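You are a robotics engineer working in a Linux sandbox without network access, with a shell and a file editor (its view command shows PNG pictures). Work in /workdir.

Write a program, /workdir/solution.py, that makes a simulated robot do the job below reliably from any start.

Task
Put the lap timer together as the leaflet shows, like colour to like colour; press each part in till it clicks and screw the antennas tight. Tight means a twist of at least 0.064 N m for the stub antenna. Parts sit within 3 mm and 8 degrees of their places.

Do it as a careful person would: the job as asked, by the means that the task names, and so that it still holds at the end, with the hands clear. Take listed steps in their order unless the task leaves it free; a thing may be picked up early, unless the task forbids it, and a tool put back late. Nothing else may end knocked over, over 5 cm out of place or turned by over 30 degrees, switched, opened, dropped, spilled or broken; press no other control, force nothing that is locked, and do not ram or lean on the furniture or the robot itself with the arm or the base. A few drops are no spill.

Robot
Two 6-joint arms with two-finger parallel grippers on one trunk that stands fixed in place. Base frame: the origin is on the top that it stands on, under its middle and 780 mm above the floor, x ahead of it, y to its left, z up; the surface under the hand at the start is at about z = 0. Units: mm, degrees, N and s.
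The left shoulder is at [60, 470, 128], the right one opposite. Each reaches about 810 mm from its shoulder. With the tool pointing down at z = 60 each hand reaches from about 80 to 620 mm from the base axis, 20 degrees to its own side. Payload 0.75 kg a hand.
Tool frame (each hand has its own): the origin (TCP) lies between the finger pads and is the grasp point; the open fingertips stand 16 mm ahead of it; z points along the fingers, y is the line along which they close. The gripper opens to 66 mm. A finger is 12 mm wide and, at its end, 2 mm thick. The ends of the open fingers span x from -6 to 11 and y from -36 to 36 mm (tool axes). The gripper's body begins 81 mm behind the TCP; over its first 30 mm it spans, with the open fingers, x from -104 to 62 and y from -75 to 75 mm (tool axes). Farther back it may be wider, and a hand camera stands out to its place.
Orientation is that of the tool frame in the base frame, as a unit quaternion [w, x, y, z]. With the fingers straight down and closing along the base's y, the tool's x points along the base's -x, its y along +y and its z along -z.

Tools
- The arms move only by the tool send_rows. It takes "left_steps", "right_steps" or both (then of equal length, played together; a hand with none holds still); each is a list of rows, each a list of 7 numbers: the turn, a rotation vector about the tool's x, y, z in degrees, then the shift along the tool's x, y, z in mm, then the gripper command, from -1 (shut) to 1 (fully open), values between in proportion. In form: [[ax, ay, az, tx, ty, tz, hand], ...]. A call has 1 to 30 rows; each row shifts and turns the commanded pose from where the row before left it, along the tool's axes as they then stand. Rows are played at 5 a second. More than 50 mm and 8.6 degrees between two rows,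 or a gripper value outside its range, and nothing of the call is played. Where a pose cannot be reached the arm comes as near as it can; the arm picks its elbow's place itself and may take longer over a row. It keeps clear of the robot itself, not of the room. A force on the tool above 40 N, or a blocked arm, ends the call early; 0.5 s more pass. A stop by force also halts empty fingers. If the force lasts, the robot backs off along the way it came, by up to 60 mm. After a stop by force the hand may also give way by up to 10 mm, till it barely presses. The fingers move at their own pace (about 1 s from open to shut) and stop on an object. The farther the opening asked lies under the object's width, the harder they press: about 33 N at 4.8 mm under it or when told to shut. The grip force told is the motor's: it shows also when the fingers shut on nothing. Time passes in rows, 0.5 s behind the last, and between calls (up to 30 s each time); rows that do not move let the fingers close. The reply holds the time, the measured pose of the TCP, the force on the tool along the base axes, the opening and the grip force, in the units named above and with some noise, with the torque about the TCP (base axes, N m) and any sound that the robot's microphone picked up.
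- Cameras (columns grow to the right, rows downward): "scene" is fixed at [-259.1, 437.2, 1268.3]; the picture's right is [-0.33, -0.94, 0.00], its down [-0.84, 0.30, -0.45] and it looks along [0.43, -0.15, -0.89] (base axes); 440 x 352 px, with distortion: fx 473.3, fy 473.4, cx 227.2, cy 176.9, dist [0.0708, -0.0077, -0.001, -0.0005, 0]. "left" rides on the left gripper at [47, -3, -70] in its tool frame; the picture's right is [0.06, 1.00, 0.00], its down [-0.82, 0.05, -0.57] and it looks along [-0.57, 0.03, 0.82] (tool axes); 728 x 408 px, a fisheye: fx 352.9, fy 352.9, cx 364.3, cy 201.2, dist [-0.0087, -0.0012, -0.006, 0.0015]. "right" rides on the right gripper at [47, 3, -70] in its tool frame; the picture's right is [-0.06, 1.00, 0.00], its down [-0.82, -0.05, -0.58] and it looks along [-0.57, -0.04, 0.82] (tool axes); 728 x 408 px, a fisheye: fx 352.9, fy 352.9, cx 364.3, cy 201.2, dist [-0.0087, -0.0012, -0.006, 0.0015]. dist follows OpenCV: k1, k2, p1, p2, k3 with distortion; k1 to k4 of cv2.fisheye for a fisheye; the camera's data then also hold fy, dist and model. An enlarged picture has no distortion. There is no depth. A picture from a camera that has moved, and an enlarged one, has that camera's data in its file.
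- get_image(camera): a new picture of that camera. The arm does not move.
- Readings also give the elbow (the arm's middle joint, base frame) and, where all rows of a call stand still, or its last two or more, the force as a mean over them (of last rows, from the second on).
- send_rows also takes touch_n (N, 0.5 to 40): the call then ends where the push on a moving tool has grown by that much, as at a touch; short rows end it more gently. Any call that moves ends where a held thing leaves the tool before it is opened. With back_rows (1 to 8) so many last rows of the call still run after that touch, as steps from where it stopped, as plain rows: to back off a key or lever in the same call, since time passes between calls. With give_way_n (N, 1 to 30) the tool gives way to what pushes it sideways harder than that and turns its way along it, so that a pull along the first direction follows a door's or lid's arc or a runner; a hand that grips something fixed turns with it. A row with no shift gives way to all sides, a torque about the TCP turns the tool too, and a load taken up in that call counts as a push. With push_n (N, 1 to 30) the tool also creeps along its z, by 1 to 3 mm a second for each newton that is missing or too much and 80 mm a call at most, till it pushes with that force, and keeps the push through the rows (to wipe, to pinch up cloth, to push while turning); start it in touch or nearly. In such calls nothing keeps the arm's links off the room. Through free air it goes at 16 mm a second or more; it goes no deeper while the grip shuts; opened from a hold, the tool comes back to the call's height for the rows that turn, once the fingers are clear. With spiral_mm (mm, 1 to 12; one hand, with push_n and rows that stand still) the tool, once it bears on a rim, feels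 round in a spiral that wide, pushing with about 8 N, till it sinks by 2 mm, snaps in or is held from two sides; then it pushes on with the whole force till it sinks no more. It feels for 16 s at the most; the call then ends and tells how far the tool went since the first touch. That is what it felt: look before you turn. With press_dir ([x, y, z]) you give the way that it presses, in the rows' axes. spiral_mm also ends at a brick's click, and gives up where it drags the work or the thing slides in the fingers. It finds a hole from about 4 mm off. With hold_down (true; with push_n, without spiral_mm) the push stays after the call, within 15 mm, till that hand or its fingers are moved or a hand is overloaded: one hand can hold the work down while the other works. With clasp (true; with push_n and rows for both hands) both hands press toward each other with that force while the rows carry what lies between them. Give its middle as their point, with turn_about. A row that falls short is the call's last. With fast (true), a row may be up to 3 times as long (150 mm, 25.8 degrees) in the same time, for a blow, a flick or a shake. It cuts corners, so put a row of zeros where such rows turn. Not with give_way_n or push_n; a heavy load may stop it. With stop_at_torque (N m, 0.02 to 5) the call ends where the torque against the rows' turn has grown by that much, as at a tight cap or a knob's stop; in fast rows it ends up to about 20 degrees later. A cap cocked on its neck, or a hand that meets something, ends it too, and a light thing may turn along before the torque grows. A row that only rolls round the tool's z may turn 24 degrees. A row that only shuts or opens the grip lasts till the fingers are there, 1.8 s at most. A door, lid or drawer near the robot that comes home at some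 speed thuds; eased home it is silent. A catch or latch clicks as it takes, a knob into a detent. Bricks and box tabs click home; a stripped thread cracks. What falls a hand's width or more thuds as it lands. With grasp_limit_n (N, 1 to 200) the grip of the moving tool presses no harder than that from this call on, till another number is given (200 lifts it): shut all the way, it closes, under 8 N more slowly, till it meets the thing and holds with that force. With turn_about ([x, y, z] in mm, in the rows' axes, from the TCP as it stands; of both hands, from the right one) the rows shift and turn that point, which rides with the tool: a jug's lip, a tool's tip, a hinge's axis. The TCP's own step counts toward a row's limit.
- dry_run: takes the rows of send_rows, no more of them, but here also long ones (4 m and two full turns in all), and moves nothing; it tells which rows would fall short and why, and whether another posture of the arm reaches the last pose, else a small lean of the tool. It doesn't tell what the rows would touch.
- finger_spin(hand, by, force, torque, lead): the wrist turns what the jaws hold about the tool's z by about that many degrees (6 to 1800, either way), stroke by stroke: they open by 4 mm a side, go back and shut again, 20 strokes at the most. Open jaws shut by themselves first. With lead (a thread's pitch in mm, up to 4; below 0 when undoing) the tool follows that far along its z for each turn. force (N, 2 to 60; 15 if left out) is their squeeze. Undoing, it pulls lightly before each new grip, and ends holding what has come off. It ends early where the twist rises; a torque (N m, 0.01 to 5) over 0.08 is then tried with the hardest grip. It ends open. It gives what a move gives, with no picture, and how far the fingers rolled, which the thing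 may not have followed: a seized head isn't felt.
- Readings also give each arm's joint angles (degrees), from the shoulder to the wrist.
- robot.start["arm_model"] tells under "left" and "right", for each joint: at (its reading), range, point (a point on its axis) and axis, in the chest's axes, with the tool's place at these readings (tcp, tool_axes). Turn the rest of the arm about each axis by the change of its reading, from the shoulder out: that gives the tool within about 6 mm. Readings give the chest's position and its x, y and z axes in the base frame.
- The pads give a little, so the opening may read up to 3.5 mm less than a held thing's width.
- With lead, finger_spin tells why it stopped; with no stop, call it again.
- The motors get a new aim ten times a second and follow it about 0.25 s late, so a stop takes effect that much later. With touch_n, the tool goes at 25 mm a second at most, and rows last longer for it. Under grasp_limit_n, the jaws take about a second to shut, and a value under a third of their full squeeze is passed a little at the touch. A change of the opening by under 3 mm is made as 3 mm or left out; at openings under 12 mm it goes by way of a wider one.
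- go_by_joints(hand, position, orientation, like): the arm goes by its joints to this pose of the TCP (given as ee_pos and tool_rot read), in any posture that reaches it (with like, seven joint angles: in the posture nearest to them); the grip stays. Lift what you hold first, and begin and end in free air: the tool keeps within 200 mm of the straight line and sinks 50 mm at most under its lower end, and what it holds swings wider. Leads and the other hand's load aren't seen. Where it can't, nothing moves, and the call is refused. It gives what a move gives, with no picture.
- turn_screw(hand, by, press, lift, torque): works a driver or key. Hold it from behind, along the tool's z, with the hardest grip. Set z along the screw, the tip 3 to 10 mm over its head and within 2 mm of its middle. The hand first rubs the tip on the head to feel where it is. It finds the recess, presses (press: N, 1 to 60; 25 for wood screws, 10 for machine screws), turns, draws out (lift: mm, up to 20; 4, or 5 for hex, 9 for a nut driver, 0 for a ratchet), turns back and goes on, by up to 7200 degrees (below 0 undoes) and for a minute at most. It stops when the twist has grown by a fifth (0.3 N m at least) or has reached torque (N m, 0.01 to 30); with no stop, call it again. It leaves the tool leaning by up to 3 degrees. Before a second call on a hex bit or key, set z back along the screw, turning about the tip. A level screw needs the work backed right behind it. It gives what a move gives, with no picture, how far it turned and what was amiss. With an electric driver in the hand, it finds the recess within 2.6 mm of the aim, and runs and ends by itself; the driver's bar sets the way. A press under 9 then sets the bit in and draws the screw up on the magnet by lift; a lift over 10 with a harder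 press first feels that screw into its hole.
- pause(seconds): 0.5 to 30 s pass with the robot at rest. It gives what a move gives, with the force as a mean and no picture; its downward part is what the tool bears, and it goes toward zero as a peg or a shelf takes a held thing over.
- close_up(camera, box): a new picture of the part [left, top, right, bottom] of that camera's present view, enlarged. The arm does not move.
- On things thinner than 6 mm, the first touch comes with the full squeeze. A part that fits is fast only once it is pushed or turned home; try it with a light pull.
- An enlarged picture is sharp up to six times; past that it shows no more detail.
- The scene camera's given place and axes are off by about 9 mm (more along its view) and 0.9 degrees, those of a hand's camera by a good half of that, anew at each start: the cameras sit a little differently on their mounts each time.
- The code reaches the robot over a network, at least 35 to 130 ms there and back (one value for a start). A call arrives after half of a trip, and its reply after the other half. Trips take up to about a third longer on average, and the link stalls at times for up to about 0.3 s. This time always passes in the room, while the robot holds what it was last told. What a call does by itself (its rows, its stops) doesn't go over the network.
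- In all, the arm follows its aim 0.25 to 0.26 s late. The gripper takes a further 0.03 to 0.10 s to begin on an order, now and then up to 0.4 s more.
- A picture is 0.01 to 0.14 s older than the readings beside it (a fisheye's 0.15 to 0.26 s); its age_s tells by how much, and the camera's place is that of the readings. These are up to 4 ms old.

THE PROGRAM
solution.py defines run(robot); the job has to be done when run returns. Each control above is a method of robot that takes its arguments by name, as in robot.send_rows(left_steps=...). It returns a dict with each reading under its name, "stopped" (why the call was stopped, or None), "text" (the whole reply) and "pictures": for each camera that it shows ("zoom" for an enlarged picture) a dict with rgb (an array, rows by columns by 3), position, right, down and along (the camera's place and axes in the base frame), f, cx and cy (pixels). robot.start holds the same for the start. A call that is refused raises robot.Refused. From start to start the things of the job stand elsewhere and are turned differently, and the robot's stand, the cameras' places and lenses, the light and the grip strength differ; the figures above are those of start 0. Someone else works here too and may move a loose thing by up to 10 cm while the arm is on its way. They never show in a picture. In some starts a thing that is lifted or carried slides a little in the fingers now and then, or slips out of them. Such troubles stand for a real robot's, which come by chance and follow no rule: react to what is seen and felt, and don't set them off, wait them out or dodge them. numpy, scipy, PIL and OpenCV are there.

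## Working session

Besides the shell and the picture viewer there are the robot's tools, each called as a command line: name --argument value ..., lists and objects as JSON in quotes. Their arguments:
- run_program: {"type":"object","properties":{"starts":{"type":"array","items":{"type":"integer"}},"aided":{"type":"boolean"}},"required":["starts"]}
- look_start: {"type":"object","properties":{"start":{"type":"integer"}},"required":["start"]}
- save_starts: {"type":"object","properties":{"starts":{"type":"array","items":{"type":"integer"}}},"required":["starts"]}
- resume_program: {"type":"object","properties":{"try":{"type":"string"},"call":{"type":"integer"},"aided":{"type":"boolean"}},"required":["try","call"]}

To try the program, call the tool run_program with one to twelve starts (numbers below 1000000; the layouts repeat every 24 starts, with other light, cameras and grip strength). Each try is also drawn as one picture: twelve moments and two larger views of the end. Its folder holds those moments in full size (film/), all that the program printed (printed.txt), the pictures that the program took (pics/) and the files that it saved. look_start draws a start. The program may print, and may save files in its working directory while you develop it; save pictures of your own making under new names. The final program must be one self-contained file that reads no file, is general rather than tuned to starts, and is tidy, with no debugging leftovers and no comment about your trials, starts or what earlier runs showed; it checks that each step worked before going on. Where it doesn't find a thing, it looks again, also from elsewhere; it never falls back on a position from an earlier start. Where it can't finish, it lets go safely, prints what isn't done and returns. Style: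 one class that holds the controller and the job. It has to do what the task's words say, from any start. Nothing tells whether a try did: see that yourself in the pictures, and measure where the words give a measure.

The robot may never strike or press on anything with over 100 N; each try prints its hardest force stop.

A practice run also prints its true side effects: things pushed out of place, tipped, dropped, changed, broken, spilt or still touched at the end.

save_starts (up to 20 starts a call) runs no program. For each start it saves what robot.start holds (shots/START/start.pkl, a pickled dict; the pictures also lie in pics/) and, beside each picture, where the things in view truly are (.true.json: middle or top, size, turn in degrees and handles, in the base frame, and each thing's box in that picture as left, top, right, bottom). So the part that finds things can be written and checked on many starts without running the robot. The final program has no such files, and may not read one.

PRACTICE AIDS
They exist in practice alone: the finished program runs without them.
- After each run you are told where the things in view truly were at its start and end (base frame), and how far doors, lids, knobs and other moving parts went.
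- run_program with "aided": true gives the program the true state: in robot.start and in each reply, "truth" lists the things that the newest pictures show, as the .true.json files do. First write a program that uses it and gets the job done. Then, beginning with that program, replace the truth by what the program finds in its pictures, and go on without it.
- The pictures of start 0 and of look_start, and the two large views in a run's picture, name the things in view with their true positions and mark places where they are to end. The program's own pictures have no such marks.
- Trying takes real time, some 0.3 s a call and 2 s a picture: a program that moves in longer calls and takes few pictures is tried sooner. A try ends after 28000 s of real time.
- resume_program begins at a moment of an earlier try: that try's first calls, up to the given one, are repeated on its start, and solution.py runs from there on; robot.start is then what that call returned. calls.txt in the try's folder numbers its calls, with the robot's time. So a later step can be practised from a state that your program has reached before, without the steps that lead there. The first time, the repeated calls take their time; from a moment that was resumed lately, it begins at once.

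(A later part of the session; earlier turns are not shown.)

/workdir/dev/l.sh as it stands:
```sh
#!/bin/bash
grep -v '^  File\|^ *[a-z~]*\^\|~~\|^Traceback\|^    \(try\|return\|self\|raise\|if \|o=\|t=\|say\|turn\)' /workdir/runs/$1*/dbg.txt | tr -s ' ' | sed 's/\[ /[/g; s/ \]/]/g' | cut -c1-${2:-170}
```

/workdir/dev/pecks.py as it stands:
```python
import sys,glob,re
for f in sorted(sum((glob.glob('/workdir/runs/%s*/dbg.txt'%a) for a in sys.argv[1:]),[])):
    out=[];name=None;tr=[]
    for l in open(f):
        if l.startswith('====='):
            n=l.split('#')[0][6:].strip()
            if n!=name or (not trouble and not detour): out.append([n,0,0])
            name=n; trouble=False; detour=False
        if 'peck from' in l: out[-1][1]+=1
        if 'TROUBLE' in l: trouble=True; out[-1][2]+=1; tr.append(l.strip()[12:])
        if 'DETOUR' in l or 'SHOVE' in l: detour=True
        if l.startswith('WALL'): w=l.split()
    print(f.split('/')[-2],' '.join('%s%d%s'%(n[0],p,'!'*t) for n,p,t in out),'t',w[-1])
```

run_program --starts '[29,37,53,40,56,39,41,47,52,54,59,50]'

```text
start 29: the program ran to its end; ended at 1054 s after 664 calls; force stops 0; side effects: none; picture: runs/044_start29/film.png
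truly, at the start (base frame, mm): red receiver card middle [243.0, 60.0, 24.0], turned -94.0 degrees; yellow receiver card middle [250.0, 152.0, 24.0], turned -94.0 degrees; green receiver card middle [240.0, 15.0, 24.0], turned -94.0 degrees; blue receiver card middle [247.0, 106.0, 24.0], turned -94.0 degrees; processor card middle [293.0, 122.0, 24.0], turned -94.0 degrees; round beeper middle [222.0, 279.0, 11.0], turned 138.0 degrees; purple cell middle [438.0, 0.0, 9.0], turned 72.0 degrees; purple cell middle [199.0, 160.0, 9.0], turned 62.0 degrees; timer hood middle [285.0, 488.0, 32.0], turned 145.0 degrees; stub antenna middle [409.0, 141.0, 39.0], turned -94.0 degrees; stub antenna middle [406.0, 95.0, 39.0], turned -94.0 degrees; stub antenna middle [403.0, 49.0, 39.0], turned -94.0 degrees; stub antenna middle [400.0, 3.0, 39.0], turned -94.0 degrees; timer parts rack middle [323.0, 78.0, 10.0], turned -94.0 degrees; timer base middle [347.0, 290.0, 18.0], turned -90.0 degrees; timer leaflet middle [590.0, 302.0, 133.0], turned -87.0 degrees
truly, at the end (base frame, mm): red receiver card middle [353.0, 355.0, 31.0], turned -92.0 degrees; yellow receiver card middle [352.0, 317.0, 31.0], turned -92.0 degrees; green receiver card middle [350.0, 279.0, 32.0], turned -92.0 degrees; blue receiver card middle [348.0, 242.0, 31.0], turned -93.0 degrees; processor card middle [317.0, 327.0, 31.0], turned -92.0 degrees; round beeper middle [316.0, 249.0, 23.0], turned 137.0 degrees; purple cell middle [279.0, 262.0, 23.0], turned -92.0 degrees; purple cell middle [282.0, 340.0, 23.0], turned -93.0 degrees; timer hood middle [315.0, 300.0, 43.0], turned 88.0 degrees; stub antenna middle [397.0, 363.0, 63.0], turned -109.0 degrees; stub antenna middle [395.0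, 319.0, 63.0], turned -92.0 degrees; stub antenna middle [393.0, 275.0, 63.0], turned -149.0 degrees; stub antenna middle [392.0, 231.0, 63.0], turned -139.0 degrees; spare motor middle [361.0, -453.0, 20.0], turned -35.0 degrees; spare motor middle [355.0, -497.0, 20.0], turned -110.0 degrees; spare arm middle [289.0, -505.0, 5.0], turned -90.0 degrees
The lap timer is put together.

start 37: the program ran to its end; ended at 1222 s after 784 calls; force stops 0; side effects: none; picture: runs/044_start37/film.png
truly, at the start (base frame, mm): red receiver card middle [211.0, 52.0, 24.0], turned -89.0 degrees; yellow receiver card middle [210.0, 144.0, 24.0], turned -89.0 degrees; green receiver card middle [212.0, 6.0, 24.0], turned -89.0 degrees; blue receiver card middle [210.0, 98.0, 24.0], turned -89.0 degrees; processor card middle [255.0, 118.0, 24.0], turned -89.0 degrees; round beeper middle [150.0, -13.0, 11.0], turned 143.0 degrees; purple cell middle [401.0, 63.0, 9.0], turned -88.0 degrees; purple cell middle [288.0, 111.0, 22.0], turned 90.0 degrees; timer hood middle [320.0, 479.0, 32.0], turned 160.0 degrees; stub antenna middle [370.0, 147.0, 39.0], turned -89.0 degrees; stub antenna middle [370.0, 101.0, 39.0], turned -89.0 degrees; stub antenna middle [371.0, 55.0, 39.0], turned -89.0 degrees; stub antenna middle [372.0, 9.0, 39.0], turned -89.0 degrees; timer parts rack middle [289.0, 76.0, 10.0], turned -89.0 degrees; timer leaflet middle [556.0, 249.0, 133.0], turned -93.0 degrees; timer base middle [297.0, 290.0, 18.0], turned -90.0 degrees
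truly, at the end (base frame, mm): processor card middle [274.0, 327.0, 31.0], turned -90.0 degrees; purple cell middle [239.0, 261.0, 23.0], turned -89.0 degrees; purple cell middle [239.0, 339.0, 23.0], turned -89.0 degrees; timer hood middle [274.0, 300.0, 43.0], turned 90.0 degrees; stub antenna middle [353.0, 366.0, 63.0], turned -74.0 degrees; stub antenna middle [353.0, 322.0, 63.0], turned -98.0 degrees; stub antenna middle [353.0, 278.0, 63.0], turned -83.0 degrees; stub antenna middle [354.0, 234.0, 63.0], turned -136.0 degrees; spare motor middle [311.0, -453.0, 20.0], turned -35.0 degrees; spare motor middle [305.0, -497.0, 20.0], turned -110.0 degrees; flight battery middle [367.0, -350.0, 19.0], turned -90.0 degrees; teal battery's plug middle [367.0, -392.0, 5.0], turned -90.0 degrees; spare parts tray middle [277.0, -505.0, 9.0], turned -90.0 degrees; spare arm middle [267.0, -505.0, 5.0], turned -90.0 degrees; spare motor middle [307.0, -540.0, 20.0], turned -90.0 degrees; spare arm middle [239.0, -505.0, 5.0], turned -90.0 degrees
Trouble: the cell is not where it was.
Trouble: the hand did not get to the cell.
Trouble: the hand did not get to the cell.
The lap timer is put together.

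start 53: the program ran to its end; ended at 1084 s after 686 calls; force stops 0; side effects: none; picture: runs/044_start53/film.png
truly, at the start (base frame, mm): red receiver card middle [243.0, 60.0, 24.0], turned -94.0 degrees; yellow receiver card middle [250.0, 152.0, 24.0], turned -94.0 degrees; green receiver card middle [240.0, 15.0, 24.0], turned -94.0 degrees; blue receiver card middle [247.0, 106.0, 24.0], turned -94.0 degrees; processor card middle [293.0, 122.0, 24.0], turned -94.0 degrees; round beeper middle [222.0, 279.0, 11.0], turned 138.0 degrees; purple cell middle [438.0, 0.0, 9.0], turned 72.0 degrees; purple cell middle [199.0, 160.0, 9.0], turned 62.0 degrees; timer hood middle [285.0, 488.0, 32.0], turned 145.0 degrees; stub antenna middle [409.0, 141.0, 39.0], turned -94.0 degrees; stub antenna middle [406.0, 95.0, 39.0], turned -94.0 degrees; stub antenna middle [403.0, 49.0, 39.0], turned -94.0 degrees; stub antenna middle [400.0, 3.0, 39.0], turned -94.0 degrees; timer parts rack middle [323.0, 78.0, 10.0], turned -94.0 degrees; timer leaflet middle [590.0, 302.0, 133.0], turned -87.0 degrees; timer base middle [347.0, 290.0, 18.0], turned -90.0 degrees
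truly, at the end (base frame, mm): red receiver card middle [357.0, 357.0, 31.0], turned -91.0 degrees; yellow receiver card middle [357.0, 319.0, 31.0], turned -91.0 degrees; green receiver card middle [356.0, 281.0, 32.0], turned -90.0 degrees; blue receiver card middle [356.0, 243.0, 31.0], turned -91.0 degrees; processor card middle [322.0, 327.0, 31.0], turned -91.0 degrees; round beeper middle [324.0, 249.0, 23.0], turned 139.0 degrees; purple cell middle [286.0, 261.0, 23.0], turned -90.0 degrees; purple cell middle [287.0, 339.0, 23.0], turned -91.0 degrees; timer hood middle [321.0, 300.0, 43.0], turned 89.0 degrees; stub antenna middle [401.0, 365.0, 63.0], turned -108.0 degrees; stub antenna middle [401.0, 321.0, 63.0], turned -100.0 degrees; stub antenna middle [400.0, 277.0, 63.0], turned -132.0 degrees; stub antenna middle [400.0, 233.0, 63.0], turned -133.0 degrees; spare motor middle [361.0, -453.0, 20.0], turned -35.0 degrees; spare motor middle [355.0, -497.0, 20.0], turned -110.0 degrees; spare arm middle [289.0, -505.0, 5.0], turned -90.0 degrees
Trouble: the cell is not where it was.
Trouble: the cell is not where it was.
The lap timer is put together.

start 40: the program ran to its end; ended at 976 s after 673 calls; force stops 1, the hardest at 44 N; side effects: none; picture: runs/044_start40/film.png
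truly, at the start (base frame, mm): red receiver card middle [182.0, 57.0, 24.0], turned -89.0 degrees; yellow receiver card middle [180.0, 149.0, 24.0], turned -89.0 degrees; green receiver card middle [183.0, 11.0, 24.0], turned -89.0 degrees; blue receiver card middle [181.0, 103.0, 24.0], turned -89.0 degrees; processor card middle [226.0, 123.0, 24.0], turned -89.0 degrees; round beeper middle [501.0, 73.0, 11.0], turned 114.0 degrees; purple cell middle [400.0, 153.0, 9.0], turned -100.0 degrees; purple cell middle [168.0, 212.0, 9.0], turned -166.0 degrees; timer hood middle [295.0, 548.0, 32.0], turned 81.0 degrees; stub antenna middle [340.0, 152.0, 39.0], turned -89.0 degrees; stub antenna middle [341.0, 106.0, 39.0], turned -89.0 degrees; stub antenna middle [342.0, 60.0, 39.0], turned -89.0 degrees; stub antenna middle [343.0, 14.0, 39.0], turned -89.0 degrees; charger start key middle [501.0, -473.0, 42.0], slid to -0.0 (shut 0.0, open 2.0); charger mode dial middle [509.0, -534.0, 49.0], turned to 0.0 degrees (shut 0.0, open 270.0); charging tile middle [409.0, -498.0, 3.0], turned -90.0 degrees
truly, at the end (base frame, mm): red receiver card middle [309.0, 352.0, 31.0], turned -91.0 degrees; yellow receiver card middle [308.0, 314.0, 31.0], turned -91.0 degrees; green receiver card middle [307.0, 276.0, 32.0], turned -91.0 degrees; blue receiver card middle [307.0, 238.0, 32.0], turned -91.0 degrees; processor card middle [274.0, 323.0, 31.0], turned -91.0 degrees; purple cell middle [237.0, 258.0, 23.0], turned -91.0 degrees; purple cell middle [239.0, 336.0, 23.0], turned -91.0 degrees; timer hood middle [273.0, 296.0, 43.0], turned 89.0 degrees; stub antenna middle [353.0, 361.0, 63.0], turned -57.0 degrees; stub antenna middle [352.0, 317.0, 63.0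], turned -136.0 degrees; stub antenna middle [351.0, 273.0, 63.0], turned -103.0 degrees; stub antenna middle [351.0, 229.0, 63.0], turned -99.0 degrees; spare motor middle [312.0, -453.0, 20.0], turned -35.0 degrees; flight battery middle [367.0, -350.0, 19.0], turned -90.0 degrees; spare motor middle [305.0, -497.0, 20.0], turned -110.0 degrees; timer leaflet middle [561.0, 336.0, 133.0], turned -82.0 degrees
truly, parts that move: charger start key slides from 0 (shut) to 2 (open) mm: -0 at the start, -0 to -0 on the way, -0 at the end; charger mode dial turns from 0 (shut) to 270 (open) degrees: 0 at the start, 0 to 0 on the way, 0 at the end
The lap timer is put together.

start 56: the program ran to its end; ended at 1184 s after 762 calls; force stops 0; side effects: none; picture: runs/044_start56/film.png
truly, at the start (base frame, mm): red receiver card middle [193.0, 42.0, 24.0], turned -90.0 degrees; yellow receiver card middle [193.0, 134.0, 24.0], turned -90.0 degrees; green receiver card middle [193.0, -4.0, 24.0], turned -90.0 degrees; blue receiver card middle [193.0, 88.0, 24.0], turned -90.0 degrees; processor card middle [238.0, 107.0, 24.0], turned -90.0 degrees; round beeper middle [240.0, 15.0, 16.0], turned -90.0 degrees; purple cell middle [186.0, 178.0, 9.0], turned -175.0 degrees; purple cell middle [152.0, 8.0, 9.0], turned 78.0 degrees; timer hood middle [332.0, 549.0, 32.0], turned 82.0 degrees; stub antenna middle [353.0, 134.0, 39.0], turned -90.0 degrees; stub antenna middle [353.0, 88.0, 39.0], turned -90.0 degrees; stub antenna middle [353.0, 42.0, 39.0], turned -90.0 degrees; stub antenna middle [353.0, -4.0, 39.0], turned -90.0 degrees; charger start key middle [501.0, -473.0, 42.0], slid to -0.0 (shut 0.0, open 2.0); charger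 mode dial middle [509.0, -534.0, 49.0], turned to 0.0 degrees (shut 0.0, open 270.0); charging tile middle [409.0, -498.0, 3.0], turned -90.0 degrees
truly, at the end (base frame, mm): red receiver card middle [307.0, 356.0, 32.0], turned -89.0 degrees; yellow receiver card middle [309.0, 318.0, 32.0], turned -90.0 degrees; green receiver card middle [309.0, 280.0, 32.0], turned -88.0 degrees; blue receiver card middle [311.0, 242.0, 32.0], turned -88.0 degrees; processor card middle [274.0, 325.0, 31.0], turned -88.0 degrees; round beeper middle [278.0, 247.0, 23.0], turned -63.0 degrees; purple cell middle [238.0, 336.0, 23.0], turned -88.0 degrees; purple cell middle [240.0, 258.0, 23.0], turned -88.0 degrees; timer hood middle [274.0, 298.0, 43.0], turned -88.0 degrees; stub antenna middle [351.0, 366.0, 63.0], turned -89.0 degrees; stub antenna middle [352.0, 322.0, 63.0], turned -91.0 degrees; stub antenna middle [353.0, 278.0, 63.0], turned -81.0 degrees; stub antenna middle [354.0, 234.0, 63.0], turned -152.0 degrees; spare motor middle [312.0, -453.0, 20.0], turned -35.0 degrees; flight battery middle [367.0, -350.0, 19.0], turned -90.0 degrees; spare motor middle [305.0, -497.0, 20.0], turned -110.0 degrees
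truly, parts that move: charger start key slides from 0 (shut) to 2 (open) mm: -0 at the start, -0 to -0 on the way, -0 at the end; charger mode dial turns from 0 (shut) to 270 (open) degrees: 0 at the start, 0 to 0 on the way, 0 at the end
Trouble: the hood sticks in the mouth of its seat.
Trouble: the hood did not click.
The lap timer is put together.

start 39: the program ran to its end; ended at 1010 s after 692 calls; force stops 0; side effects: none; picture: runs/044_start39/film.png
truly, at the start (base frame, mm): red receiver card middle [193.0, 42.0, 24.0], turned -90.0 degrees; yellow receiver card middle [193.0, 134.0, 24.0], turned -90.0 degrees; green receiver card middle [193.0, -4.0, 24.0], turned -90.0 degrees; blue receiver card middle [193.0, 88.0, 24.0], turned -90.0 degrees; processor card middle [239.0, 107.0, 24.0], turned -90.0 degrees; round beeper middle [412.0, 256.0, 11.0], turned 37.0 degrees; purple cell middle [146.0, -28.0, 9.0], turned -62.0 degrees; purple cell middle [414.0, 26.0, 9.0], turned 83.0 degrees; timer hood middle [311.0, 534.0, 32.0], turned -15.0 degrees; stub antenna middle [353.0, 134.0, 39.0], turned -90.0 degrees; stub antenna middle [353.0, 88.0, 39.0], turned -90.0 degrees; stub antenna middle [353.0, 42.0, 39.0], turned -90.0 degrees; stub antenna middle [353.0, -4.0, 39.0], turned -90.0 degrees; timer parts rack middle [272.0, 65.0, 10.0], turned -90.0 degrees; timer leaflet middle [579.0, 355.0, 133.0], turned -79.0 degrees; timer base middle [297.0, 290.0, 18.0], turned -90.0 degrees
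truly, at the end (base frame, mm): red receiver card middle [311.0, 356.0, 32.0], turned -92.0 degrees; yellow receiver card middle [310.0, 318.0, 32.0], turned -92.0 degrees; blue receiver card middle [307.0, 242.0, 32.0], turned -92.0 degrees; processor card middle [275.0, 327.0, 31.0], turned -92.0 degrees; round beeper middle [275.0, 249.0, 23.0], turned 21.0 degrees; purple cell middle [238.0, 262.0, 23.0], turned -92.0 degrees; timer hood middle [274.0, 300.0, 43.0], turned -92.0 degrees; stub antenna middle [355.0, 364.0, 63.0], turned -59.0 degrees; stub antenna middle [354.0, 320.0, 63.0], turned -86.0 degrees; stub antenna middle [352.0, 276.0, 63.0], turned -136.0 degrees; stub antenna middle [351.0, 232.0, 63.0], turned -134.0 degrees; spare motor middle [311.0, -453.0, 20.0], turned -35.0 degrees; spare motor middle [305.0, -497.0, 20.0], turned -110.0 degrees; flight battery middle [367.0, -350.0, 19.0], turned -90.0 degrees; teal battery's plug middle [367.0, -392.0, 5.0], turned -90.0 degrees; spare parts tray middle [277.0, -505.0, 9.0], turned -90.0 degrees
Trouble: the hand did not get to the cell.
Trouble: the hand did not get to the cell.
The lap timer is put together.

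start 41: the program ran to its end; ended at 978 s after 659 calls; force stops 0; side effects: none; picture: runs/044_start41/film.png
truly, at the start (base frame, mm): red receiver card middle [193.0, 42.0, 24.0], turned -90.0 degrees; yellow receiver card middle [193.0, 134.0, 24.0], turned -90.0 degrees; green receiver card middle [193.0, -4.0, 24.0], turned -90.0 degrees; blue receiver card middle [193.0, 88.0, 24.0], turned -90.0 degrees; processor card middle [238.0, 107.0, 24.0], turned -90.0 degrees; round beeper middle [240.0, 15.0, 16.0], turned -90.0 degrees; purple cell middle [270.0, 138.0, 22.0], turned -87.0 degrees; purple cell middle [410.0, 0.0, 9.0], turned -157.0 degrees; timer hood middle [273.0, 477.0, 32.0], turned 7.0 degrees; stub antenna middle [353.0, 134.0, 39.0], turned -90.0 degrees; stub antenna middle [353.0, 88.0, 39.0], turned -90.0 degrees; stub antenna middle [353.0, 42.0, 39.0], turned -90.0 degrees; stub antenna middle [353.0, -4.0, 39.0], turned -90.0 degrees; charger start key middle [501.0, -473.0, 42.0], slid to -0.0 (shut 0.0, open 2.0); charger mode dial middle [509.0, -534.0, 49.0], turned to 0.0 degrees (shut 0.0, open 270.0); charging tile middle [409.0, -498.0, 3.0], turned -90.0 degrees
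truly, at the end (base frame, mm): red receiver card middle [307.0, 354.0, 31.0], turned -88.0 degrees; yellow receiver card middle [307.0, 316.0, 32.0], turned -89.0 degrees; green receiver card middle [308.0, 278.0, 32.0], turned -88.0 degrees; blue receiver card middle [309.0, 240.0, 32.0], turned -88.0 degrees; processor card middle [272.0, 323.0, 31.0], turned -89.0 degrees; round beeper middle [276.0, 245.0, 23.0], turned -98.0 degrees; purple cell middle [237.0, 334.0, 23.0], turned -89.0 degrees; purple cell middle [238.0, 256.0, 23.0], turned -89.0 degrees; timer hood middle [272.0, 296.0, 43.0], turned -89.0 degrees; stub antenna middle [350.0, 364.0, 63.0], turned -72.0 degrees; stub antenna middle [351.0, 320.0, 63.0], turned -103.0 degrees; stub antenna middle [352.0, 276.0, 63.0], turned -87.0 degrees; stub antenna middle [353.0, 232.0, 63.0], turned -131.0 degrees; spare motor middle [312.0, -453.0, 20.0], turned -35.0 degrees; spare motor middle [305.0, -497.0, 20.0], turned -110.0 degrees; flight battery middle [367.0, -350.0, 19.0], turned -90.0 degrees
truly, parts that move: charger start key slides from 0 (shut) to 2 (open) mm: -0 at the start, -0 to -0 on the way, -0 at the end; charger mode dial turns from 0 (shut) to 270 (open) degrees: 0 at the start, 0 to 0 on the way, 0 at the end
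The lap timer is put together.

start 47: the program ran to its end; ended at 1047 s after 661 calls; force stops 0; side effects: none; picture: runs/044_start47/film.png
truly, at the start (base frame, mm): red receiver card middle [152.0, 47.0, 24.0], turned -86.0 degrees; yellow receiver card middle [146.0, 138.0, 24.0], turned -86.0 degrees; green receiver card middle [155.0, 1.0, 24.0], turned -86.0 degrees; blue receiver card middle [149.0, 93.0, 24.0], turned -86.0 degrees; processor card middle [193.0, 115.0, 24.0], turned -86.0 degrees; round beeper middle [201.0, 23.0, 16.0], turned -86.0 degrees; purple cell middle [266.0, 22.0, 22.0], turned -36.0 degrees; purple cell middle [402.0, 139.0, 9.0], turned 79.0 degrees; timer hood middle [310.0, 500.0, 32.0], turned 92.0 degrees; stub antenna middle [306.0, 149.0, 39.0], turned -86.0 degrees; stub antenna middle [309.0, 103.0, 39.0], turned -86.0 degrees; stub antenna middle [312.0, 58.0, 39.0], turned -86.0 degrees; stub antenna middle [315.0, 12.0, 39.0], turned -86.0 degrees; timer parts rack middle [229.0, 75.0, 10.0], turned -86.0 degrees; timer base middle [297.0, 290.0, 18.0], turned -90.0 degrees; flight battery middle [367.0, -250.0, 19.0], turned -90.0 degrees
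truly, at the end (base frame, mm): red receiver card middle [301.0, 359.0, 32.0], turned -91.0 degrees; yellow receiver card middle [300.0, 320.0, 32.0], turned -91.0 degrees; green receiver card middle [300.0, 283.0, 32.0], turned -90.0 degrees; blue receiver card middle [299.0, 245.0, 32.0], turned -90.0 degrees; processor card middle [266.0, 329.0, 31.0], turned -91.0 degrees; round beeper middle [267.0, 251.0, 23.0], turned -59.0 degrees; purple cell middle [230.0, 264.0, 23.0], turned -91.0 degrees; purple cell middle [231.0, 342.0, 23.0], turned -91.0 degrees; timer hood middle [265.0, 302.0, 43.0], turned 89.0 degrees; stub antenna middle [345.0, 367.0, 63.0], turned -60.0 degrees; stub antenna middle [344.0, 323.0, 63.0], turned -91.0 degrees; stub antenna middle [344.0, 279.0, 63.0], turned -103.0 degrees; stub antenna middle [343.0, 235.0, 63.0], turned -129.0 degrees; spare motor middle [311.0, -453.0, 20.0], turned -35.0 degrees; spare motor middle [305.0, -497.0, 20.0], turned -110.0 degrees; flight battery middle [367.0, -350.0, 19.0], turned -90.0 degrees
The lap timer is put together.

start 52: the program ran to its end; ended at 1072 s after 701 calls; force stops 0; side effects: none; picture: runs/044_start52/film.png
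truly, at the start (base frame, mm): red receiver card middle [193.0, 42.0, 24.0], turned -90.0 degrees; yellow receiver card middle [193.0, 134.0, 24.0], turned -90.0 degrees; green receiver card middle [193.0, -4.0, 24.0], turned -90.0 degrees; blue receiver card middle [193.0, 88.0, 24.0], turned -90.0 degrees; processor card middle [239.0, 107.0, 24.0], turned -90.0 degrees; round beeper middle [96.0, 246.0, 11.0], turned -158.0 degrees; purple cell middle [399.0, 49.0, 9.0], turned -88.0 degrees; purple cell middle [441.0, -27.0, 9.0], turned -79.0 degrees; timer hood middle [308.0, 504.0, 32.0], turned 24.0 degrees; stub antenna middle [353.0, 134.0, 39.0], turned -90.0 degrees; stub antenna middle [353.0, 88.0, 39.0], turned -90.0 degrees; stub antenna middle [353.0, 42.0, 39.0], turned -90.0 degrees; stub antenna middle [353.0, -4.0, 39.0], turned -90.0 degrees; timer leaflet middle [557.0, 376.0, 133.0], turned -97.0 degrees; timer parts rack middle [272.0, 65.0, 10.0], turned -90.0 degrees; timer base middle [297.0, 290.0, 18.0], turned -90.0 degrees
truly, at the end (base frame, mm): yellow receiver card middle [310.0, 315.0, 31.0], turned -91.0 degrees; processor card middle [275.0, 324.0, 31.0], turned -91.0 degrees; purple cell middle [239.0, 259.0, 23.0], turned -91.0 degrees; purple cell middle [240.0, 337.0, 23.0], turned -91.0 degrees; timer hood middle [275.0, 297.0, 43.0], turned -91.0 degrees; stub antenna middle [355.0, 362.0, 63.0], turned -74.0 degrees; stub antenna middle [354.0, 318.0, 63.0], turned -86.0 degrees; stub antenna middle [353.0, 274.0, 63.0], turned -91.0 degrees; stub antenna middle [352.0, 230.0, 63.0], turned -134.0 degrees; spare motor middle [311.0, -453.0, 20.0], turned -35.0 degrees; timer leaflet middle [557.0, 376.0, 133.0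], turned -97.0 degrees; spare motor middle [305.0, -497.0, 20.0], turned -110.0 degrees; flight battery middle [367.0, -350.0, 19.0], turned -90.0 degrees; teal battery's plug middle [367.0, -392.0, 5.0], turned -90.0 degrees; spare parts tray middle [277.0, -505.0, 9.0], turned -90.0 degrees; spare arm middle [267.0, -505.0, 5.0], turned -90.0 degrees
The lap timer is put together.

start 54: the program ran to its end; ended at 1145 s after 750 calls; force stops 0; side effects: none; picture: runs/044_start54/film.png
truly, at the start (base frame, mm): red receiver card middle [193.0, 42.0, 24.0], turned -90.0 degrees; yellow receiver card middle [193.0, 134.0, 24.0], turned -90.0 degrees; green receiver card middle [193.0, -4.0, 24.0], turned -90.0 degrees; blue receiver card middle [193.0, 88.0, 24.0], turned -90.0 degrees; processor card middle [238.0, 107.0, 24.0], turned -90.0 degrees; round beeper middle [249.0, 186.0, 11.0], turned -178.0 degrees; purple cell middle [177.0, 202.0, 9.0], turned 113.0 degrees; purple cell middle [147.0, 70.0, 9.0], turned -113.0 degrees; timer hood middle [232.0, 498.0, 32.0], turned 94.0 degrees; stub antenna middle [353.0, 134.0, 39.0], turned -90.0 degrees; stub antenna middle [353.0, 88.0, 39.0], turned -90.0 degrees; stub antenna middle [353.0, 42.0, 39.0], turned -90.0 degrees; stub antenna middle [353.0, -4.0, 39.0], turned -90.0 degrees; charger start key middle [501.0, -473.0, 42.0], slid to -0.0 (shut 0.0, open 2.0); charger mode dial middle [509.0, -534.0, 49.0], turned to 0.0 degrees (shut 0.0, open 270.0); orange battery's plug middle [541.0, -534.0, 66.0], turned -90.0 degrees
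truly, at the end (base frame, mm): red receiver card middle [311.0, 352.0, 32.0], turned -90.0 degrees; yellow receiver card middle [312.0, 314.0, 31.0], turned -89.0 degrees; green receiver card middle [312.0, 276.0, 31.0], turned -89.0 degrees; blue receiver card middle [314.0, 238.0, 31.0], turned -89.0 degrees; processor card middle [277.0, 321.0, 31.0], turned -89.0 degrees; round beeper middle [281.0, 243.0, 23.0], turned -143.0 degrees; purple cell middle [243.0, 254.0, 23.0], turned -89.0 degrees; purple cell middle [241.0, 332.0, 23.0], turned -89.0 degrees; timer hood middle [277.0, 294.0, 43.0], turned 91.0 degrees; stub antenna middle [355.0, 362.0, 63.0], turned -69.0 degrees; stub antenna middle [356.0, 318.0, 63.0], turned -97.0 degrees; stub antenna middle [357.0, 274.0, 63.0], turned -99.0 degrees; stub antenna middle [358.0, 230.0, 63.0], turned -103.0 degrees; spare motor middle [312.0, -453.0, 20.0], turned -35.0 degrees; spare motor middle [305.0, -497.0, 20.0], turned -110.0 degrees; flight battery middle [367.0, -350.0, 19.0], turned -90.0 degrees
truly, parts that move: charger start key slides from 0 (shut) to 2 (open) mm: -0 at the start, -0 to -0 on the way, -0 at the end; charger mode dial turns from 0 (shut) to 270 (open) degrees: 0 at the start, 0 to 0 on the way, 0 at the end
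Trouble: the cell is not where it was.
The lap timer is put together.

start 59: the program ran to its end; ended at 1146 s after 769 calls; force stops 0; side effects: none; picture: runs/044_start59/film.png
truly, at the start (base frame, mm): red receiver card middle [222.0, 67.0, 24.0], turned -92.0 degrees; yellow receiver card middle [226.0, 159.0, 24.0], turned -92.0 degrees; green receiver card middle [220.0, 21.0, 24.0], turned -92.0 degrees; blue receiver card middle [224.0, 113.0, 24.0], turned -92.0 degrees; processor card middle [270.0, 130.0, 24.0], turned -92.0 degrees; round beeper middle [170.0, 61.0, 11.0], turned -95.0 degrees; purple cell middle [451.0, 11.0, 9.0], turned -57.0 degrees; purple cell middle [156.0, 208.0, 9.0], turned -58.0 degrees; timer hood middle [313.0, 517.0, 32.0], turned -116.0 degrees; stub antenna middle [386.0, 153.0, 39.0], turned -92.0 degrees; stub antenna middle [384.0, 107.0, 39.0], turned -92.0 degrees; stub antenna middle [382.0, 61.0, 39.0], turned -92.0 degrees; stub antenna middle [380.0, 15.0, 39.0], turned -92.0 degrees; timer base middle [297.0, 290.0, 18.0], turned -90.0 degrees; timer leaflet middle [580.0, 298.0, 133.0], turned -96.0 degrees; timer parts rack middle [301.0, 87.0, 10.0], turned -92.0 degrees
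truly, at the end (base frame, mm): red receiver card middle [313.0, 353.0, 32.0], turned -91.0 degrees; yellow receiver card middle [313.0, 315.0, 32.0], turned -91.0 degrees; green receiver card middle [312.0, 277.0, 32.0], turned -90.0 degrees; blue receiver card middle [312.0, 239.0, 32.0], turned -90.0 degrees; processor card middle [278.0, 324.0, 31.0], turned -90.0 degrees; round beeper middle [280.0, 246.0, 23.0], turned 92.0 degrees; purple cell middle [242.0, 336.0, 23.0], turned -90.0 degrees; purple cell middle [242.0, 258.0, 23.0], turned -91.0 degrees; timer hood middle [277.0, 297.0, 43.0], turned -90.0 degrees; stub antenna middle [357.0, 362.0, 63.0], turned -74.0 degrees; stub antenna middle [356.0, 318.0, 63.0], turned -82.0 degrees; stub antenna middle [356.0, 274.0, 63.0], turned -80.0 degrees; stub antenna middle [356.0, 230.0, 63.0], turned -105.0 degrees; spare motor middle [311.0, -453.0, 20.0], turned -35.0 degrees; spare motor middle [305.0, -497.0, 20.0], turned -110.0 degrees; flight battery middle [367.0, -350.0, 19.0], turned -90.0 degrees
The lap timer is put together.

start 50: the program ran to its end; ended at 1023 s after 688 calls; force stops 0; side effects: none; picture: runs/044_start50/film.png
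truly, at the start (base frame, mm): red receiver card middle [184.0, 59.0, 24.0], turned -96.0 degrees; yellow receiver card middle [193.0, 151.0, 24.0], turned -96.0 degrees; green receiver card middle [179.0, 14.0, 24.0], turned -96.0 degrees; blue receiver card middle [188.0, 105.0, 24.0], turned -96.0 degrees; processor card middle [235.0, 120.0, 24.0], turned -96.0 degrees; round beeper middle [228.0, 28.0, 16.0], turned -96.0 degrees; purple cell middle [428.0, 7.0, 9.0], turned -37.0 degrees; purple cell middle [281.0, 25.0, 22.0], turned -96.0 degrees; timer hood middle [272.0, 541.0, 32.0], turned 7.0 degrees; stub antenna middle [352.0, 135.0, 39.0], turned -96.0 degrees; stub antenna middle [347.0, 89.0, 39.0], turned -96.0 degrees; stub antenna middle [343.0, 44.0, 39.0], turned -96.0 degrees; stub antenna middle [338.0, -2.0, 39.0], turned -96.0 degrees; timer leaflet middle [529.0, 360.0, 133.0], turned -93.0 degrees; timer parts rack middle [264.0, 75.0, 10.0], turned -96.0 degrees; timer base middle [297.0, 290.0, 18.0], turned -90.0 degrees
truly, at the end (base frame, mm): red receiver card middle [304.0, 355.0, 32.0], turned -88.0 degrees; yellow receiver card middle [306.0, 317.0, 31.0], turned -88.0 degrees; blue receiver card middle [310.0, 241.0, 31.0], turned -87.0 degrees; processor card middle [271.0, 323.0, 31.0], turned -87.0 degrees; round beeper middle [277.0, 246.0, 23.0], turned -64.0 degrees; purple cell middle [235.0, 334.0, 23.0], turned -87.0 degrees; purple cell middle [239.0, 256.0, 23.0], turned -87.0 degrees; timer hood middle [272.0, 297.0, 43.0], turned -87.0 degrees; stub antenna middle [347.0, 367.0, 63.0], turned -68.0 degrees; stub antenna middle [350.0, 323.0, 63.0], turned -102.0 degrees; stub antenna middle [352.0, 279.0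, 63.0], turned -109.0 degrees; stub antenna middle [354.0, 235.0, 63.0], turned -109.0 degrees; timer leaflet middle [529.0, 360.0, 133.0], turned -93.0 degrees; spare motor middle [311.0, -453.0, 20.0], turned -35.0 degrees; flight battery middle [367.0, -350.0, 19.0], turned -90.0 degrees; spare motor middle [305.0, -497.0, 20.0], turned -110.0 degrees
The lap timer is put together.
```

```bash
cd /workdir/dev && for f in p1_vision p2_models p3_job; do cp $f.py old/${f}_044.py; done; python3 pecks.py 044; grep -n "limit\|thud\|left the tool\|crack\|BEARS" /workdir/runs/044_*/dbg.txt | cut -c14-200 | head -40
```

```text
044_start29 r1 y1 g1 b1 p1 b4 c1 c1 h1 a1 a1 a2 a1 t 1054.3
044_start37 r1 y1 g1 b1 p1 b2 c1! c1!! h1 a1 a2 a1 a1 t 1221.6
044_start39 r2 y1 g1 b1 p1 b4 c2!! h1 a1 a1 a1 a1 t 1010.1
044_start40 r1 y1 g1 b1 p1 b1 c1 c1 h1 a1 a2 a1 a5 t 975.7
044_start41 r1 y1 g1 b2 p1 b2 c1 c1 h2 a1 a1 a1 a1 t 977.7
044_start47 r1 y1 g1 b1 p1 b2 c1 c1 h1 a1 a1 a1 a4 t 1046.5
044_start50 r1 y1 g1 b2 p1 b1 c1 c1 h2 a1 a1 a2 a1 t 1023.0
044_start52 r1 y1 g1 b1 p1 b1 c1 c1 h1 a4 a4 a1 a1 t 1071.9
044_start53 r1 y1 g1 b1 p1 b1 c1! c1! h1 a2 a1 a2 a1 t 1084.0
044_start54 r1 y1 g1 b3 p1 b1 c1! c1 h1 a2 a1 a3 a1 t 1144.5
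044_start56 r1 y1 g1 b1 p1 b1 c2 h4!! a1 a2 a1 a1 t 1183.8
044_start59 r2 y1 g1 b1 p1 b4 c2 h1 a3 a1 a2 a3 t 1145.5
/044_start37/dbg.txt:264:      BEARS [4.9, -5.8, 13.4] #328
/044_start39/dbg.txt:215:      BEARS [-2.5, 9.8, 17.0] #242
/044_start39/dbg.txt:229:      BEARS [1.5, 2.4, 17.4] #258
/044_start39/dbg.txt:243:      BEARS [-1.8, 6.0, 14.7] #275
/044_start40/dbg.txt:275:   ! call 332 ['heard: snap', 'stopped in row 16: the force on the tool passed its limit at 44 N (the readings are from after the stop)']
/044_start53/dbg.txt:262:      BEARS [-6.1, 7.9, 14.6] #300
/044_start56/dbg.txt:202:      BEARS [-1.5, 19.5, 31.3] #227
/044_start56/dbg.txt:233:      BEARS [-0.4, -1.6, 16.0] #277
/044_start56/dbg.txt:311:      BEARS [-2.5, -0.7, 19.3] #384
/044_start56/dbg.txt:347:      BEARS [-0.1, -0.1, 13.8] #429
```

```bash
cd /workdir/dev && ./l.sh 044_start39 150 | sed -n 196,262p
```

```text
 held 0.99 0.99/1 [-0.9 -0. -24.8 -0.1 1. 0.] miss [1.1 -0.5 0.5] h 0.5
 peck from [-1.2 -0.2 1.1] #219
 p60 base 0.67 251 [288.3 295.7 0.9] lean [-0.7 -0.2] rise 1.1 
 held 0.99 0.99/1 [-0.8 -0. -24.8 -0. 0.8 0.] miss [-0.8 0.4 -3.] h -3.0
 before #221 t 285.7 tool [275.1 244.8 41.1 -0. -1.1 -14.2] F [-1.4, -0.9, 2.8] T [0.08, 0.07, -0.01] w 20.5 elb 416.1
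 ! call 222 ['heard: snap', "stopped in row 10: touch"]
 pushed #223 t 289.8 tool [274. 245.8 37.6 -0. -0.8 -14.2] F [-1.83, 1.35, -4.92] T [-0.37, -0.17, -0.04] w 20.5 elb 414.8
 p61 base 0.76 331 [287.6 296.7 0.1] lean [-0.6 -0.3] rise 0.9 
 seat 1.00 45 [-13.5 -51. 10.6 0.1 1.2 -15.] off 0.4
===== cell #227 p62
 grip cost 41 tool [152. -31.2 17.9 -13.4 9.8 -60.] open 27 0.4s
 travelled 3s #228 t 297.7 tool [175.6 -22.8 107.7 -13.1 8.5 -60.1] F [-2.9, 7.28, -1.46] T [-0.13, -0.15, -0.01] w 28.5 elb 278.0
 p62 base 1.00 0 [287.6 296.7 0.1] lean [-0.3 -0.5] rise 1.8 
 p62 rack 0.84 407 [268.4 70.5 0.4] lean [-0.8 -0.1] rise 1.8 
 p63 seek cell 0.97 [144.9 -28.2 6.2 2.1 0.7 29.1] 0s
 grip cost 53 tool [148.8 -27.8 18.6 -13.4 10.5 -60.2] open 27 0.3s
 travelled 2s #231 t 299.9 tool [171.4 -19. 99.9 -13.2 10.3 -60.2] F [2.43, -7.18, 0.19] T [0.11, -0.01, -0.02] w 28.5 elb 278.0
 p64 sight 0.95/351 [145.7 -28.4 6.1 2. 0.6 29.]
 p65 sight 0.86/427 [145.6 -27.8 5. 2.6 0.8 28.9]
 BEARS [-2.5, 9.8, 17.0] #242
 p66 sight 0.76/487 0.79/508 [145.5 -26.7 8.7 0.6 0.3 29.5]
 reached [3. 1.9 1.3]
TROUBLE the hand did not get to the cell
===== cell #244 p67
 grip cost 104 DETOUR tool [161.5 -47.7 20.9 -14.2 9.1 -60.] open 27 4.6s
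 travelled 8s #246 t 320.2 tool [186.6 -36.5 107.4 -14.6 8.8 -59.6] F [-1.53, 5.32, -0.27] T [0.14, 0.11, -0.03] w 28.5 elb 267.9
 p67 base 1.00 0 [287.6 296.7 0.1] lean [-0.8 -0.1] rise 1.8 
 p67 rack 0.57 321 [268.5 70.1 0.6] lean [-0.9 -0.] rise 1.6 multi 0.57 
 p68 seek cell 0.97 [144.4 -27.9 6.8 2.9 1. 28.8] 1s
 grip cost 64 tool [149.6 -29.9 18.6 -6.8 22.2 -61.7] open 27 0.8s
 travelled 3s #249 t 322.9 tool [180.4 -38. 96.8 -6.6 22.1 -61.8] F [-3.56, 10.31, -1.41] T [-0.15, -0.11, 0.04] w 28.5 elb 225.0
 p69 sight 0.98/369 [145.2 -27.3 7.5 2.7 1. 28.9]
 p70 sight 0.99/439 [145.5 -27.2 7.7 2. 0.8 29.]
 BEARS [1.5, 2.4, 17.4] #258
 p71 sight 0.92/495 [145.8 -27. 8. 1.5 0.7 29.2]
 reached [0.6 1. 5.4]
TROUBLE the hand did not get to the cell
===== cell #260 p72
 grip cost 106 DETOUR tool [161.9 -48.2 19.7 -13.9 10.1 -60.2] open 27 4.4s
 travelled 7s #262 t 339.9 tool [183.1 -39.2 106.2 -14.1 9.9 -60.] F [3.46, -10.9, -0.33] T [0.17, 0.03, 0.02] w 28.5 elb 262.9
 p72 base 1.00 0 [287.6 296.7 0.1] lean [-0.9 -0.] rise 1.6 
 p72 rack 0.60 298 [268.2 70.2 0.4] lean [-0.9 -0.1] rise 1.4 multi 0.60 
 p73 seek cell 0.97 [144.4 -27.8 6.3 2.6 0.9 28.8] 0s
 grip cost 96 tool [148.5 -24.2 18.1 -26.5 4.6 -57.] open 27 2.9s
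 travelled 5s #265 t 345.1 tool [172. 3.6 96.5 -26.5 4.4 -57.1] F [2.85, -7.46, -0.89] T [0.13, 0.03, -0.09] w 28.5 elb 326.9
 p74 sight 0.90/345 [144.7 -27.3 7.4 1.1 0.5 29.1]
 p75 sight 0.92/406 [145.3 -27.3 7.8 1.2 0.6 29.1]
 BEARS [-1.8, 6.0, 14.7] #275
 p76 sight 0.77/479 0.78/479 [145.2 -27.2 8.2 1.4 0.6 29.]
 reached [2.1 2. 1.6]
 grip #277 t 357.3 tool [152.2 -23.8 20. -27.4 2.9 -56.5] F [0.16, 3.06, 13.08] T [0.05, 0.07, -0.11] w 16.9 elb 286.2
 travelled 11s #281 t 365.0 tool [236. 335.7 78.9 -9.8 -10. -89.4] F [0.7, 0.25, 2.48] T [0.01, 0.16, 0.02] w 16.9 elb 497.1
 p77 base 0.60 237 [289.2 297.7 0.2] lean [-0.5 -0.7] rise 0.7 
 held 0.88 0.88/5 [-2.8 0.1 -12.5 28.2 -8.9 85.1] miss [-1.5 -0.8 29.3] h 29.4
 p78 base 0.53 192 [289.3 297.7 0.1] lean [-0.5 -0.8] rise 0.8 multi 0.53 
 held 0.88 0.88/5 [-3. -0. -11.9 28.9 -8.2 84.9] miss [0.9 -0.5 15.3] h 15.8
 p79 base 0.53 169 [288.8 297.7 -0.] lean [-0.5 -0.9] rise 0.7 multi 0.53 
 held 0.85 0.85/5 [-3. 0. -11.9 28.9 -8.3 85.] miss [1.3 0.1 6.8] h 6.9
 peck from [1. -1.3 5.2] #292
 p80 base 0.52 127 [288.5 298.2 -0.1] lean [-0.6 -0.8] rise 0.7 multi 0.52 
 held 0.80 0.80/5 [-3.1 -0. -11.9 28.8 -8.3 85.1] miss [-2. 1.1 -5.3] h -5.0
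 before #296 t 382.2 tool [235.2 338.4 44.6 -11.2 -10.7 -89.3] F [-3.7, -3.3, 1.9] T [-0.02, 0.17, 0.0] w 16.9 elb 484.0
 ! call 297 ['heard: snap', "stopped in row 16: touch"]
 pushed #298 t 388.1 tool [237.1 338.3 35.1 -10.4 -12.2 -89.7] F [-1.21, 0.6, 3.81] T [-0.02, 0.01, 0.06] w 16.9 elb 481.1
 p81 base 0.62 270 [289.2 298.3 -0.3] lean [-0.6 -0.8] rise 0.3 
 seat 0.98 242 [-51.5 39.4 23.7 2.8 -24. -0.4] off 0.4
===== cell #302 p82
```

```bash
cd /workdir/dev && ./l.sh 044_start56 150 | awk '/===== hood/{f=1} /===== antenna/{f=0} f' | cut -c1-140 | head -110
```

```text
===== hood #327 p84
 grip cost 11 tool [340.2 552.8 62.5 0. 0.4 -100.5] open 40 0.1s
 travelled 6s #329 t 494.2 tool [338.8 548.8 148.8 0.1 1. -100.6] F [-4.03, -0.63, -2.36] T [0.03, -0.16, -0.01] w 39.9 elb 470.1
 p84 base 0.51 395 [267.7 309.2 -4.1] lean [-3.2 0.7] rise -2.3 multi 0.51 
 p84 rack 0.74 246 [235.5 81.7 -6.] lean [-3.4 0.7] rise -2.1 
 p85 seek hood 0.90 [330.1 553.6 -0.1 0.4 -0.6 168.1] 0s
 grip cost 8 tool [330.1 552.1 65.9 0.1 0.5 -101.9] open 40 0.0s
 travelled 2s #332 t 496.9 tool [330.4 549.9 152.4 0.8 0.3 -101.5] F [6.13, 1.05, 0.07] T [0.04, -0.19, -0.02] w 39.9 elb 467.0
 p86 sight 0.81/780 0.67/770 [329.6 553. -0.9 1.2 0.3 167.6]
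 p87 sight 0.78/777 0.66/728 [330.6 551.7 -0.2 1.1 0.4 167.3]
 p88 sight 0.83/718 0.68/701 [330.6 552.6 0.4 1.3 0.1 166.8]
 p89 sight 0.81/716 0.68/695 [331.8 553.8 2.3 0.7 -0.7 167.1]
 p90 sight 0.80/717 0.67/700 [331.6 554. 2.6 0.7 -0.9 167.]
 reached [-0. 0. -1.4]
 grip #348 t 512.6 tool [331.8 552. 67.1 -0.1 1.1 -102.8] F [1.22, 0.2, 4.13] T [-0.16, 0.14, 0.04] w 15.4 elb 478.1
 travelled 10s #352 t 520.2 tool [190.8 265.1 142.4 -1.6 0.5 -94.4] F [-0.31, -0.69, 1.15] T [0.2, -0.01, -0.01] w 15.3 elb 511.0
 p91 base 0.68 159 [293.4 289.2 -4.2] lean [-4.2 0.7] rise -0.0 
 held 0.38 0.88/13 SLID[-2.3 0.1 3.3 0. -1.1 0.2] [2.1 0.1 -67.8 0.8 -0.8 -90.2] miss [-83.4 -34.3 59.5] h 59.5
 p92 base 1.00 0 [293.4 289.2 -4.2] lean [-4.2 0.7] rise -0.0 
 held 0.93 0.93/5 [2. 0.7 -67.4 0.8 -0.4 -90.4] miss [-4.3 0.8 52.4] h 52.4
 p93 base 1.00 46 [293.4 289.2 -4.2] lean [-5.2 1.3] rise -1.4 multi 0.00 
 held 0.85 0.85/5 [2.1 0.3 -67.6 0.8 -0.7 -90.3] miss [-5.1 -1.7 8.5] h 8.5
 p94 base 1.00 50 [293.4 289.2 -4.2] lean [-5.2 1.3] rise -1.4 multi 0.03 
 held 0.86 0.86/5 [2.1 0.3 -67.5 0.8 -0.7 -90.3] miss [-7. -0.8 8.8] h 8.8
 peck from [-5.5 -4.9 7.9] #366
 p95 base 1.00 47 [293.4 289.2 -4.2] lean [-5.2 1.3] rise -1.4 multi 0.02 
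 held 0.81 0.81/5 [0.3 -1.1 -67.6 -1.4 -0.6 -91.4] miss [-2.1 -2.8 -3.] h -3.0
 before #370 t 545.7 tool [274.9 287.6 81.1 0.3 0.3 -93.9] F [-6.6, 3.8, 2.2] T [0.09, 0.06, -0.05] w 15.4 elb 456.1
 ! call 371 ["stopped in row 10: touch"]
 pushed #372 t 550.4 tool [274.4 288.1 81.1 0.2 -0.2 -93.6] F [-2.26, 2.89, -1.62] T [-0.18, -0.07, 0.01] w 15.4 elb 456.9
 p96 base 1.00 50 [293.4 289.2 -4.2] lean [-5.2 1.3] rise -1.4 multi 0.05 
 held 0.81 0.81/5 [-0.1 -1.1 -67.5 -1.7 -0.4 -91.4] miss [-2.4 -2.4 -2.9] h -2.9
TROUBLE the hood sticks in the mouth of its seat
===== hood #374 p97
 travelled 7s #377 t 557.4 tool [188.8 266.6 138.6 1.6 -2.4 -92.6] F [0.79, -0.52, 1.29] T [0.16, 0.12, 0.02] w 15.4 elb 517.0
 p97 base 0.69 173 [294.1 288.1 -4.1] lean [-4.1 0.7] rise 0.0 
 held 0.87 0.87/5 [-0.1 -2.2 -67.4 -2.4 -0.9 -91.2] miss [-85.3 -29.4 54.7] h 54.7
 p98 base 1.00 0 [294.1 288.1 -4.1] lean [-4.1 0.7] rise 0.0 
 held 0.90 0.90/5 [-0.2 -1.7 -67.1 -2.5 -0.5 -91.2] miss [-4.2 0.4 54.3] h 54.3
 BEARS [-2.5, -0.7, 19.3] #384
 p99 base 1.00 48 [294.1 288.1 -4.1] lean [-5.2 1.3] rise -1.4 multi 0.00 
 held 0.76 0.78/5 [-1.6 -0.6 -65.7 -2.8 0.9 -90.6] miss [-3.3 -3.2 11.3] h 11.3
 p100 base 1.00 46 [294.1 288.1 -4.1] lean [-5.2 1.3] rise -1.4 multi 0.01 
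 held 0.76 0.77/5 [-1.6 -0.3 -65.7 -2.6 1.2 -90.7] miss [-9.3 0.3 6.8] h 6.8
 peck from [-6.3 -3.6 7.6] #395
 p101 base 1.00 43 [294.1 288.1 -4.1] lean [-5.2 1.3] rise -1.4 multi 0.01 
 held 0.81 0.81/5 [-2.8 -2.7 -67. -4.9 0.7 -91.1] miss [-4.6 -1.7 -2.9] h -2.9
 before #399 t 587.5 tool [274.1 288.4 80.7 -1.8 -2.7 -93.7] F [-6.9, 3.4, 3.8] T [0.31, 0.52, -0.08] w 15.4 elb 463.0
 ! call 400 ["stopped in row 13: touch"]
 pushed #401 t 592.9 tool [273.7 287.8 78.2 -2. -3.9 -93.4] F [-1.69, 1.76, -0.64] T [-0.17, -0.03, -0.02] w 15.4 elb 464.1
 p102 base 1.00 57 [294.1 288.1 -4.1] lean [-5.2 1.3] rise -1.4 multi 0.02 
 held 0.74 0.88/13 [-4.3 -0.9 -65.3 -4.5 2.1 -91.7] miss [-2.5 -1.7 -3.7] h -3.7
PRESS HOME
 p103 base 0.83 271 [295. 287.6 -3.5] lean [-4.5 -0.3] rise -2.5 
 seat 0.93 651 [-19.8 -1.6 12.8 0.6 -1.1 179.] off 3.8
 before #409 t 603.2 tool [275. 283.3 94.8 0.1 0. -93.8] F [4.2, -4.4, 0.2] T [0.17, 0.08, -0.01] w 0.0 elb 455.9
 ! call 410 ["stopped in row 16: touch"]
 pushed #410 t 606.9 tool [272.6 285.4 91.7 0.1 -1.1 -93.5] F [-3.7, 2.9, -0.5] T [-0.13, -0.16, 0.01] w 0.0 elb 459.8
TROUBLE the hood did not click
===== hood #412 p104
 grip cost 2 tool [275.4 285.4 78.8 0.3 0.8 -94.5] open 40 0.0s
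 travelled 2s #413 t 611.6 tool [278.1 283.1 135.1 -0.2 0.9 -94.2] F [0.29, -0.61, 3.14] T [0.08, 0.18, 0.04] w 40.0 elb 465.0
 p104 base 0.75 250 [295.3 288.8 -3.3] lean [-4.5 -0.5] rise -2.5 
 p104 sight 0.80/772 [-20. -1.7 12.7 1.3 -1.6 178.8]
 p105 base 0.74 226 [295. 289. -3.7] lean [-4.4 -0.5] rise -2.7 
 p105 sight 0.79/775 [-20. -1.7 12.7 1.3 -1.5 178.9]
 p106 base 0.77 193 [294.8 289.8 -3.9] lean [-4.5 -0.5] rise -3.0 
 p106 sight 0.76/720 [-19.9 -1.6 12.8 1.2 -1.5 179.]
 reached [0.6 -0.4 0.]
 grip #420 t 618.4 tool [275.7 286.8 78.4 0.1 1.7 -94.9] F [1.02, -1.16, 5.33] T [0.12, 0.19, 0.11] w 15.4 elb 447.9
 travelled 14s #424 t 628.6 tool [192. 267. 142.1 1.1 -0.6 86.2] F [0.35, 0.09, 1.21] T [0.11, 0.14, 0.05] w 15.4 elb 506.9
 p107 base 0.80 138 [295.4 288. -4.1] lean [-3.9 0.3] rise 0.1 
 held 0.86 0.86/5 [0.1 1.2 -66.4 0.6 0.2 -90.3] miss [-85.4 -27.2 59.3] h 59.3
 p108 base 1.00 0 [295.4 288. -4.1] lean [-3.9 0.3] rise 0.1 
 held 0.93 0.93/1 [0.1 1.1 -66.4 0.5 0.2 -90.3] miss [-4.8 -1.5 53.] h 53.0
 BEARS [-0.1, -0.1, 13.8] #429
 p109 base 1.00 30 [295.4 288. -4.1] lean [-3.9 0.3] rise 0.1 multi 0.00 
 held 0.94 0.94/1 [0.6 1.2 -66.4 1. -0.1 -90.5] miss [-1.3 -1.7 11.7] h 11.7
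 p110 base 0.61 39 [291.5 293.2 -3.8] lean [-3.9 -0.1] rise 0.2 multi 0.18 
 held 0.95 0.95/1 [1.7 1.2 -66.3 1.9 -0.9 -90.7] miss [-2.5 -2.7 7.3] h 7.3
 peck from [-6. -4.5 7.5] #433
 p111 base 0.67 46 [291. 293.5 -3.8] lean [-3.9 -0.1] rise 0.2 
 held 0.91 0.91/5 [3.3 1.9 -66. 3.5 -1.8 -90.6] miss [0.2 -4.1 -1.9] h -1.9
 peck from [-5.9 -2.7 8.6] #443
 p112 base 0.60 45 [290.1 293.8 -3.9] lean [-3.8 -0.2] rise 0.2 
 held 0.94 0.94/1 [2.2 1.8 -66. 2.6 -1. -91.2] miss [1.1 1.1 -4.1] h -4.1
 before #447 t 662.9 tool [274.8 297.6 78.4 -3.3 1.9 86.2] F [-8.9, 4.3, 4.9] T [-0.19, -0.1, -0.06] w 15.4 elb 464.0
 ! call 448 ['heard: snap', "stopped in row 10: touch"]
 pushed #449 t 667.0 tool [274.1 297.7 77.4 -3.4 2. 86.2] F [-1.31, 1.98, -3.42] T [-0.29, -0.12, 0.02] w 15.4 elb 463.2
 p113 base 0.93 346 [291.7 296.6 -4.3] lean [-3.3 0.1] rise -1.0 
 seat 0.96 837 [-17.3 -0.1 10.5 -0.2 -0. -0.] off 0.1
```

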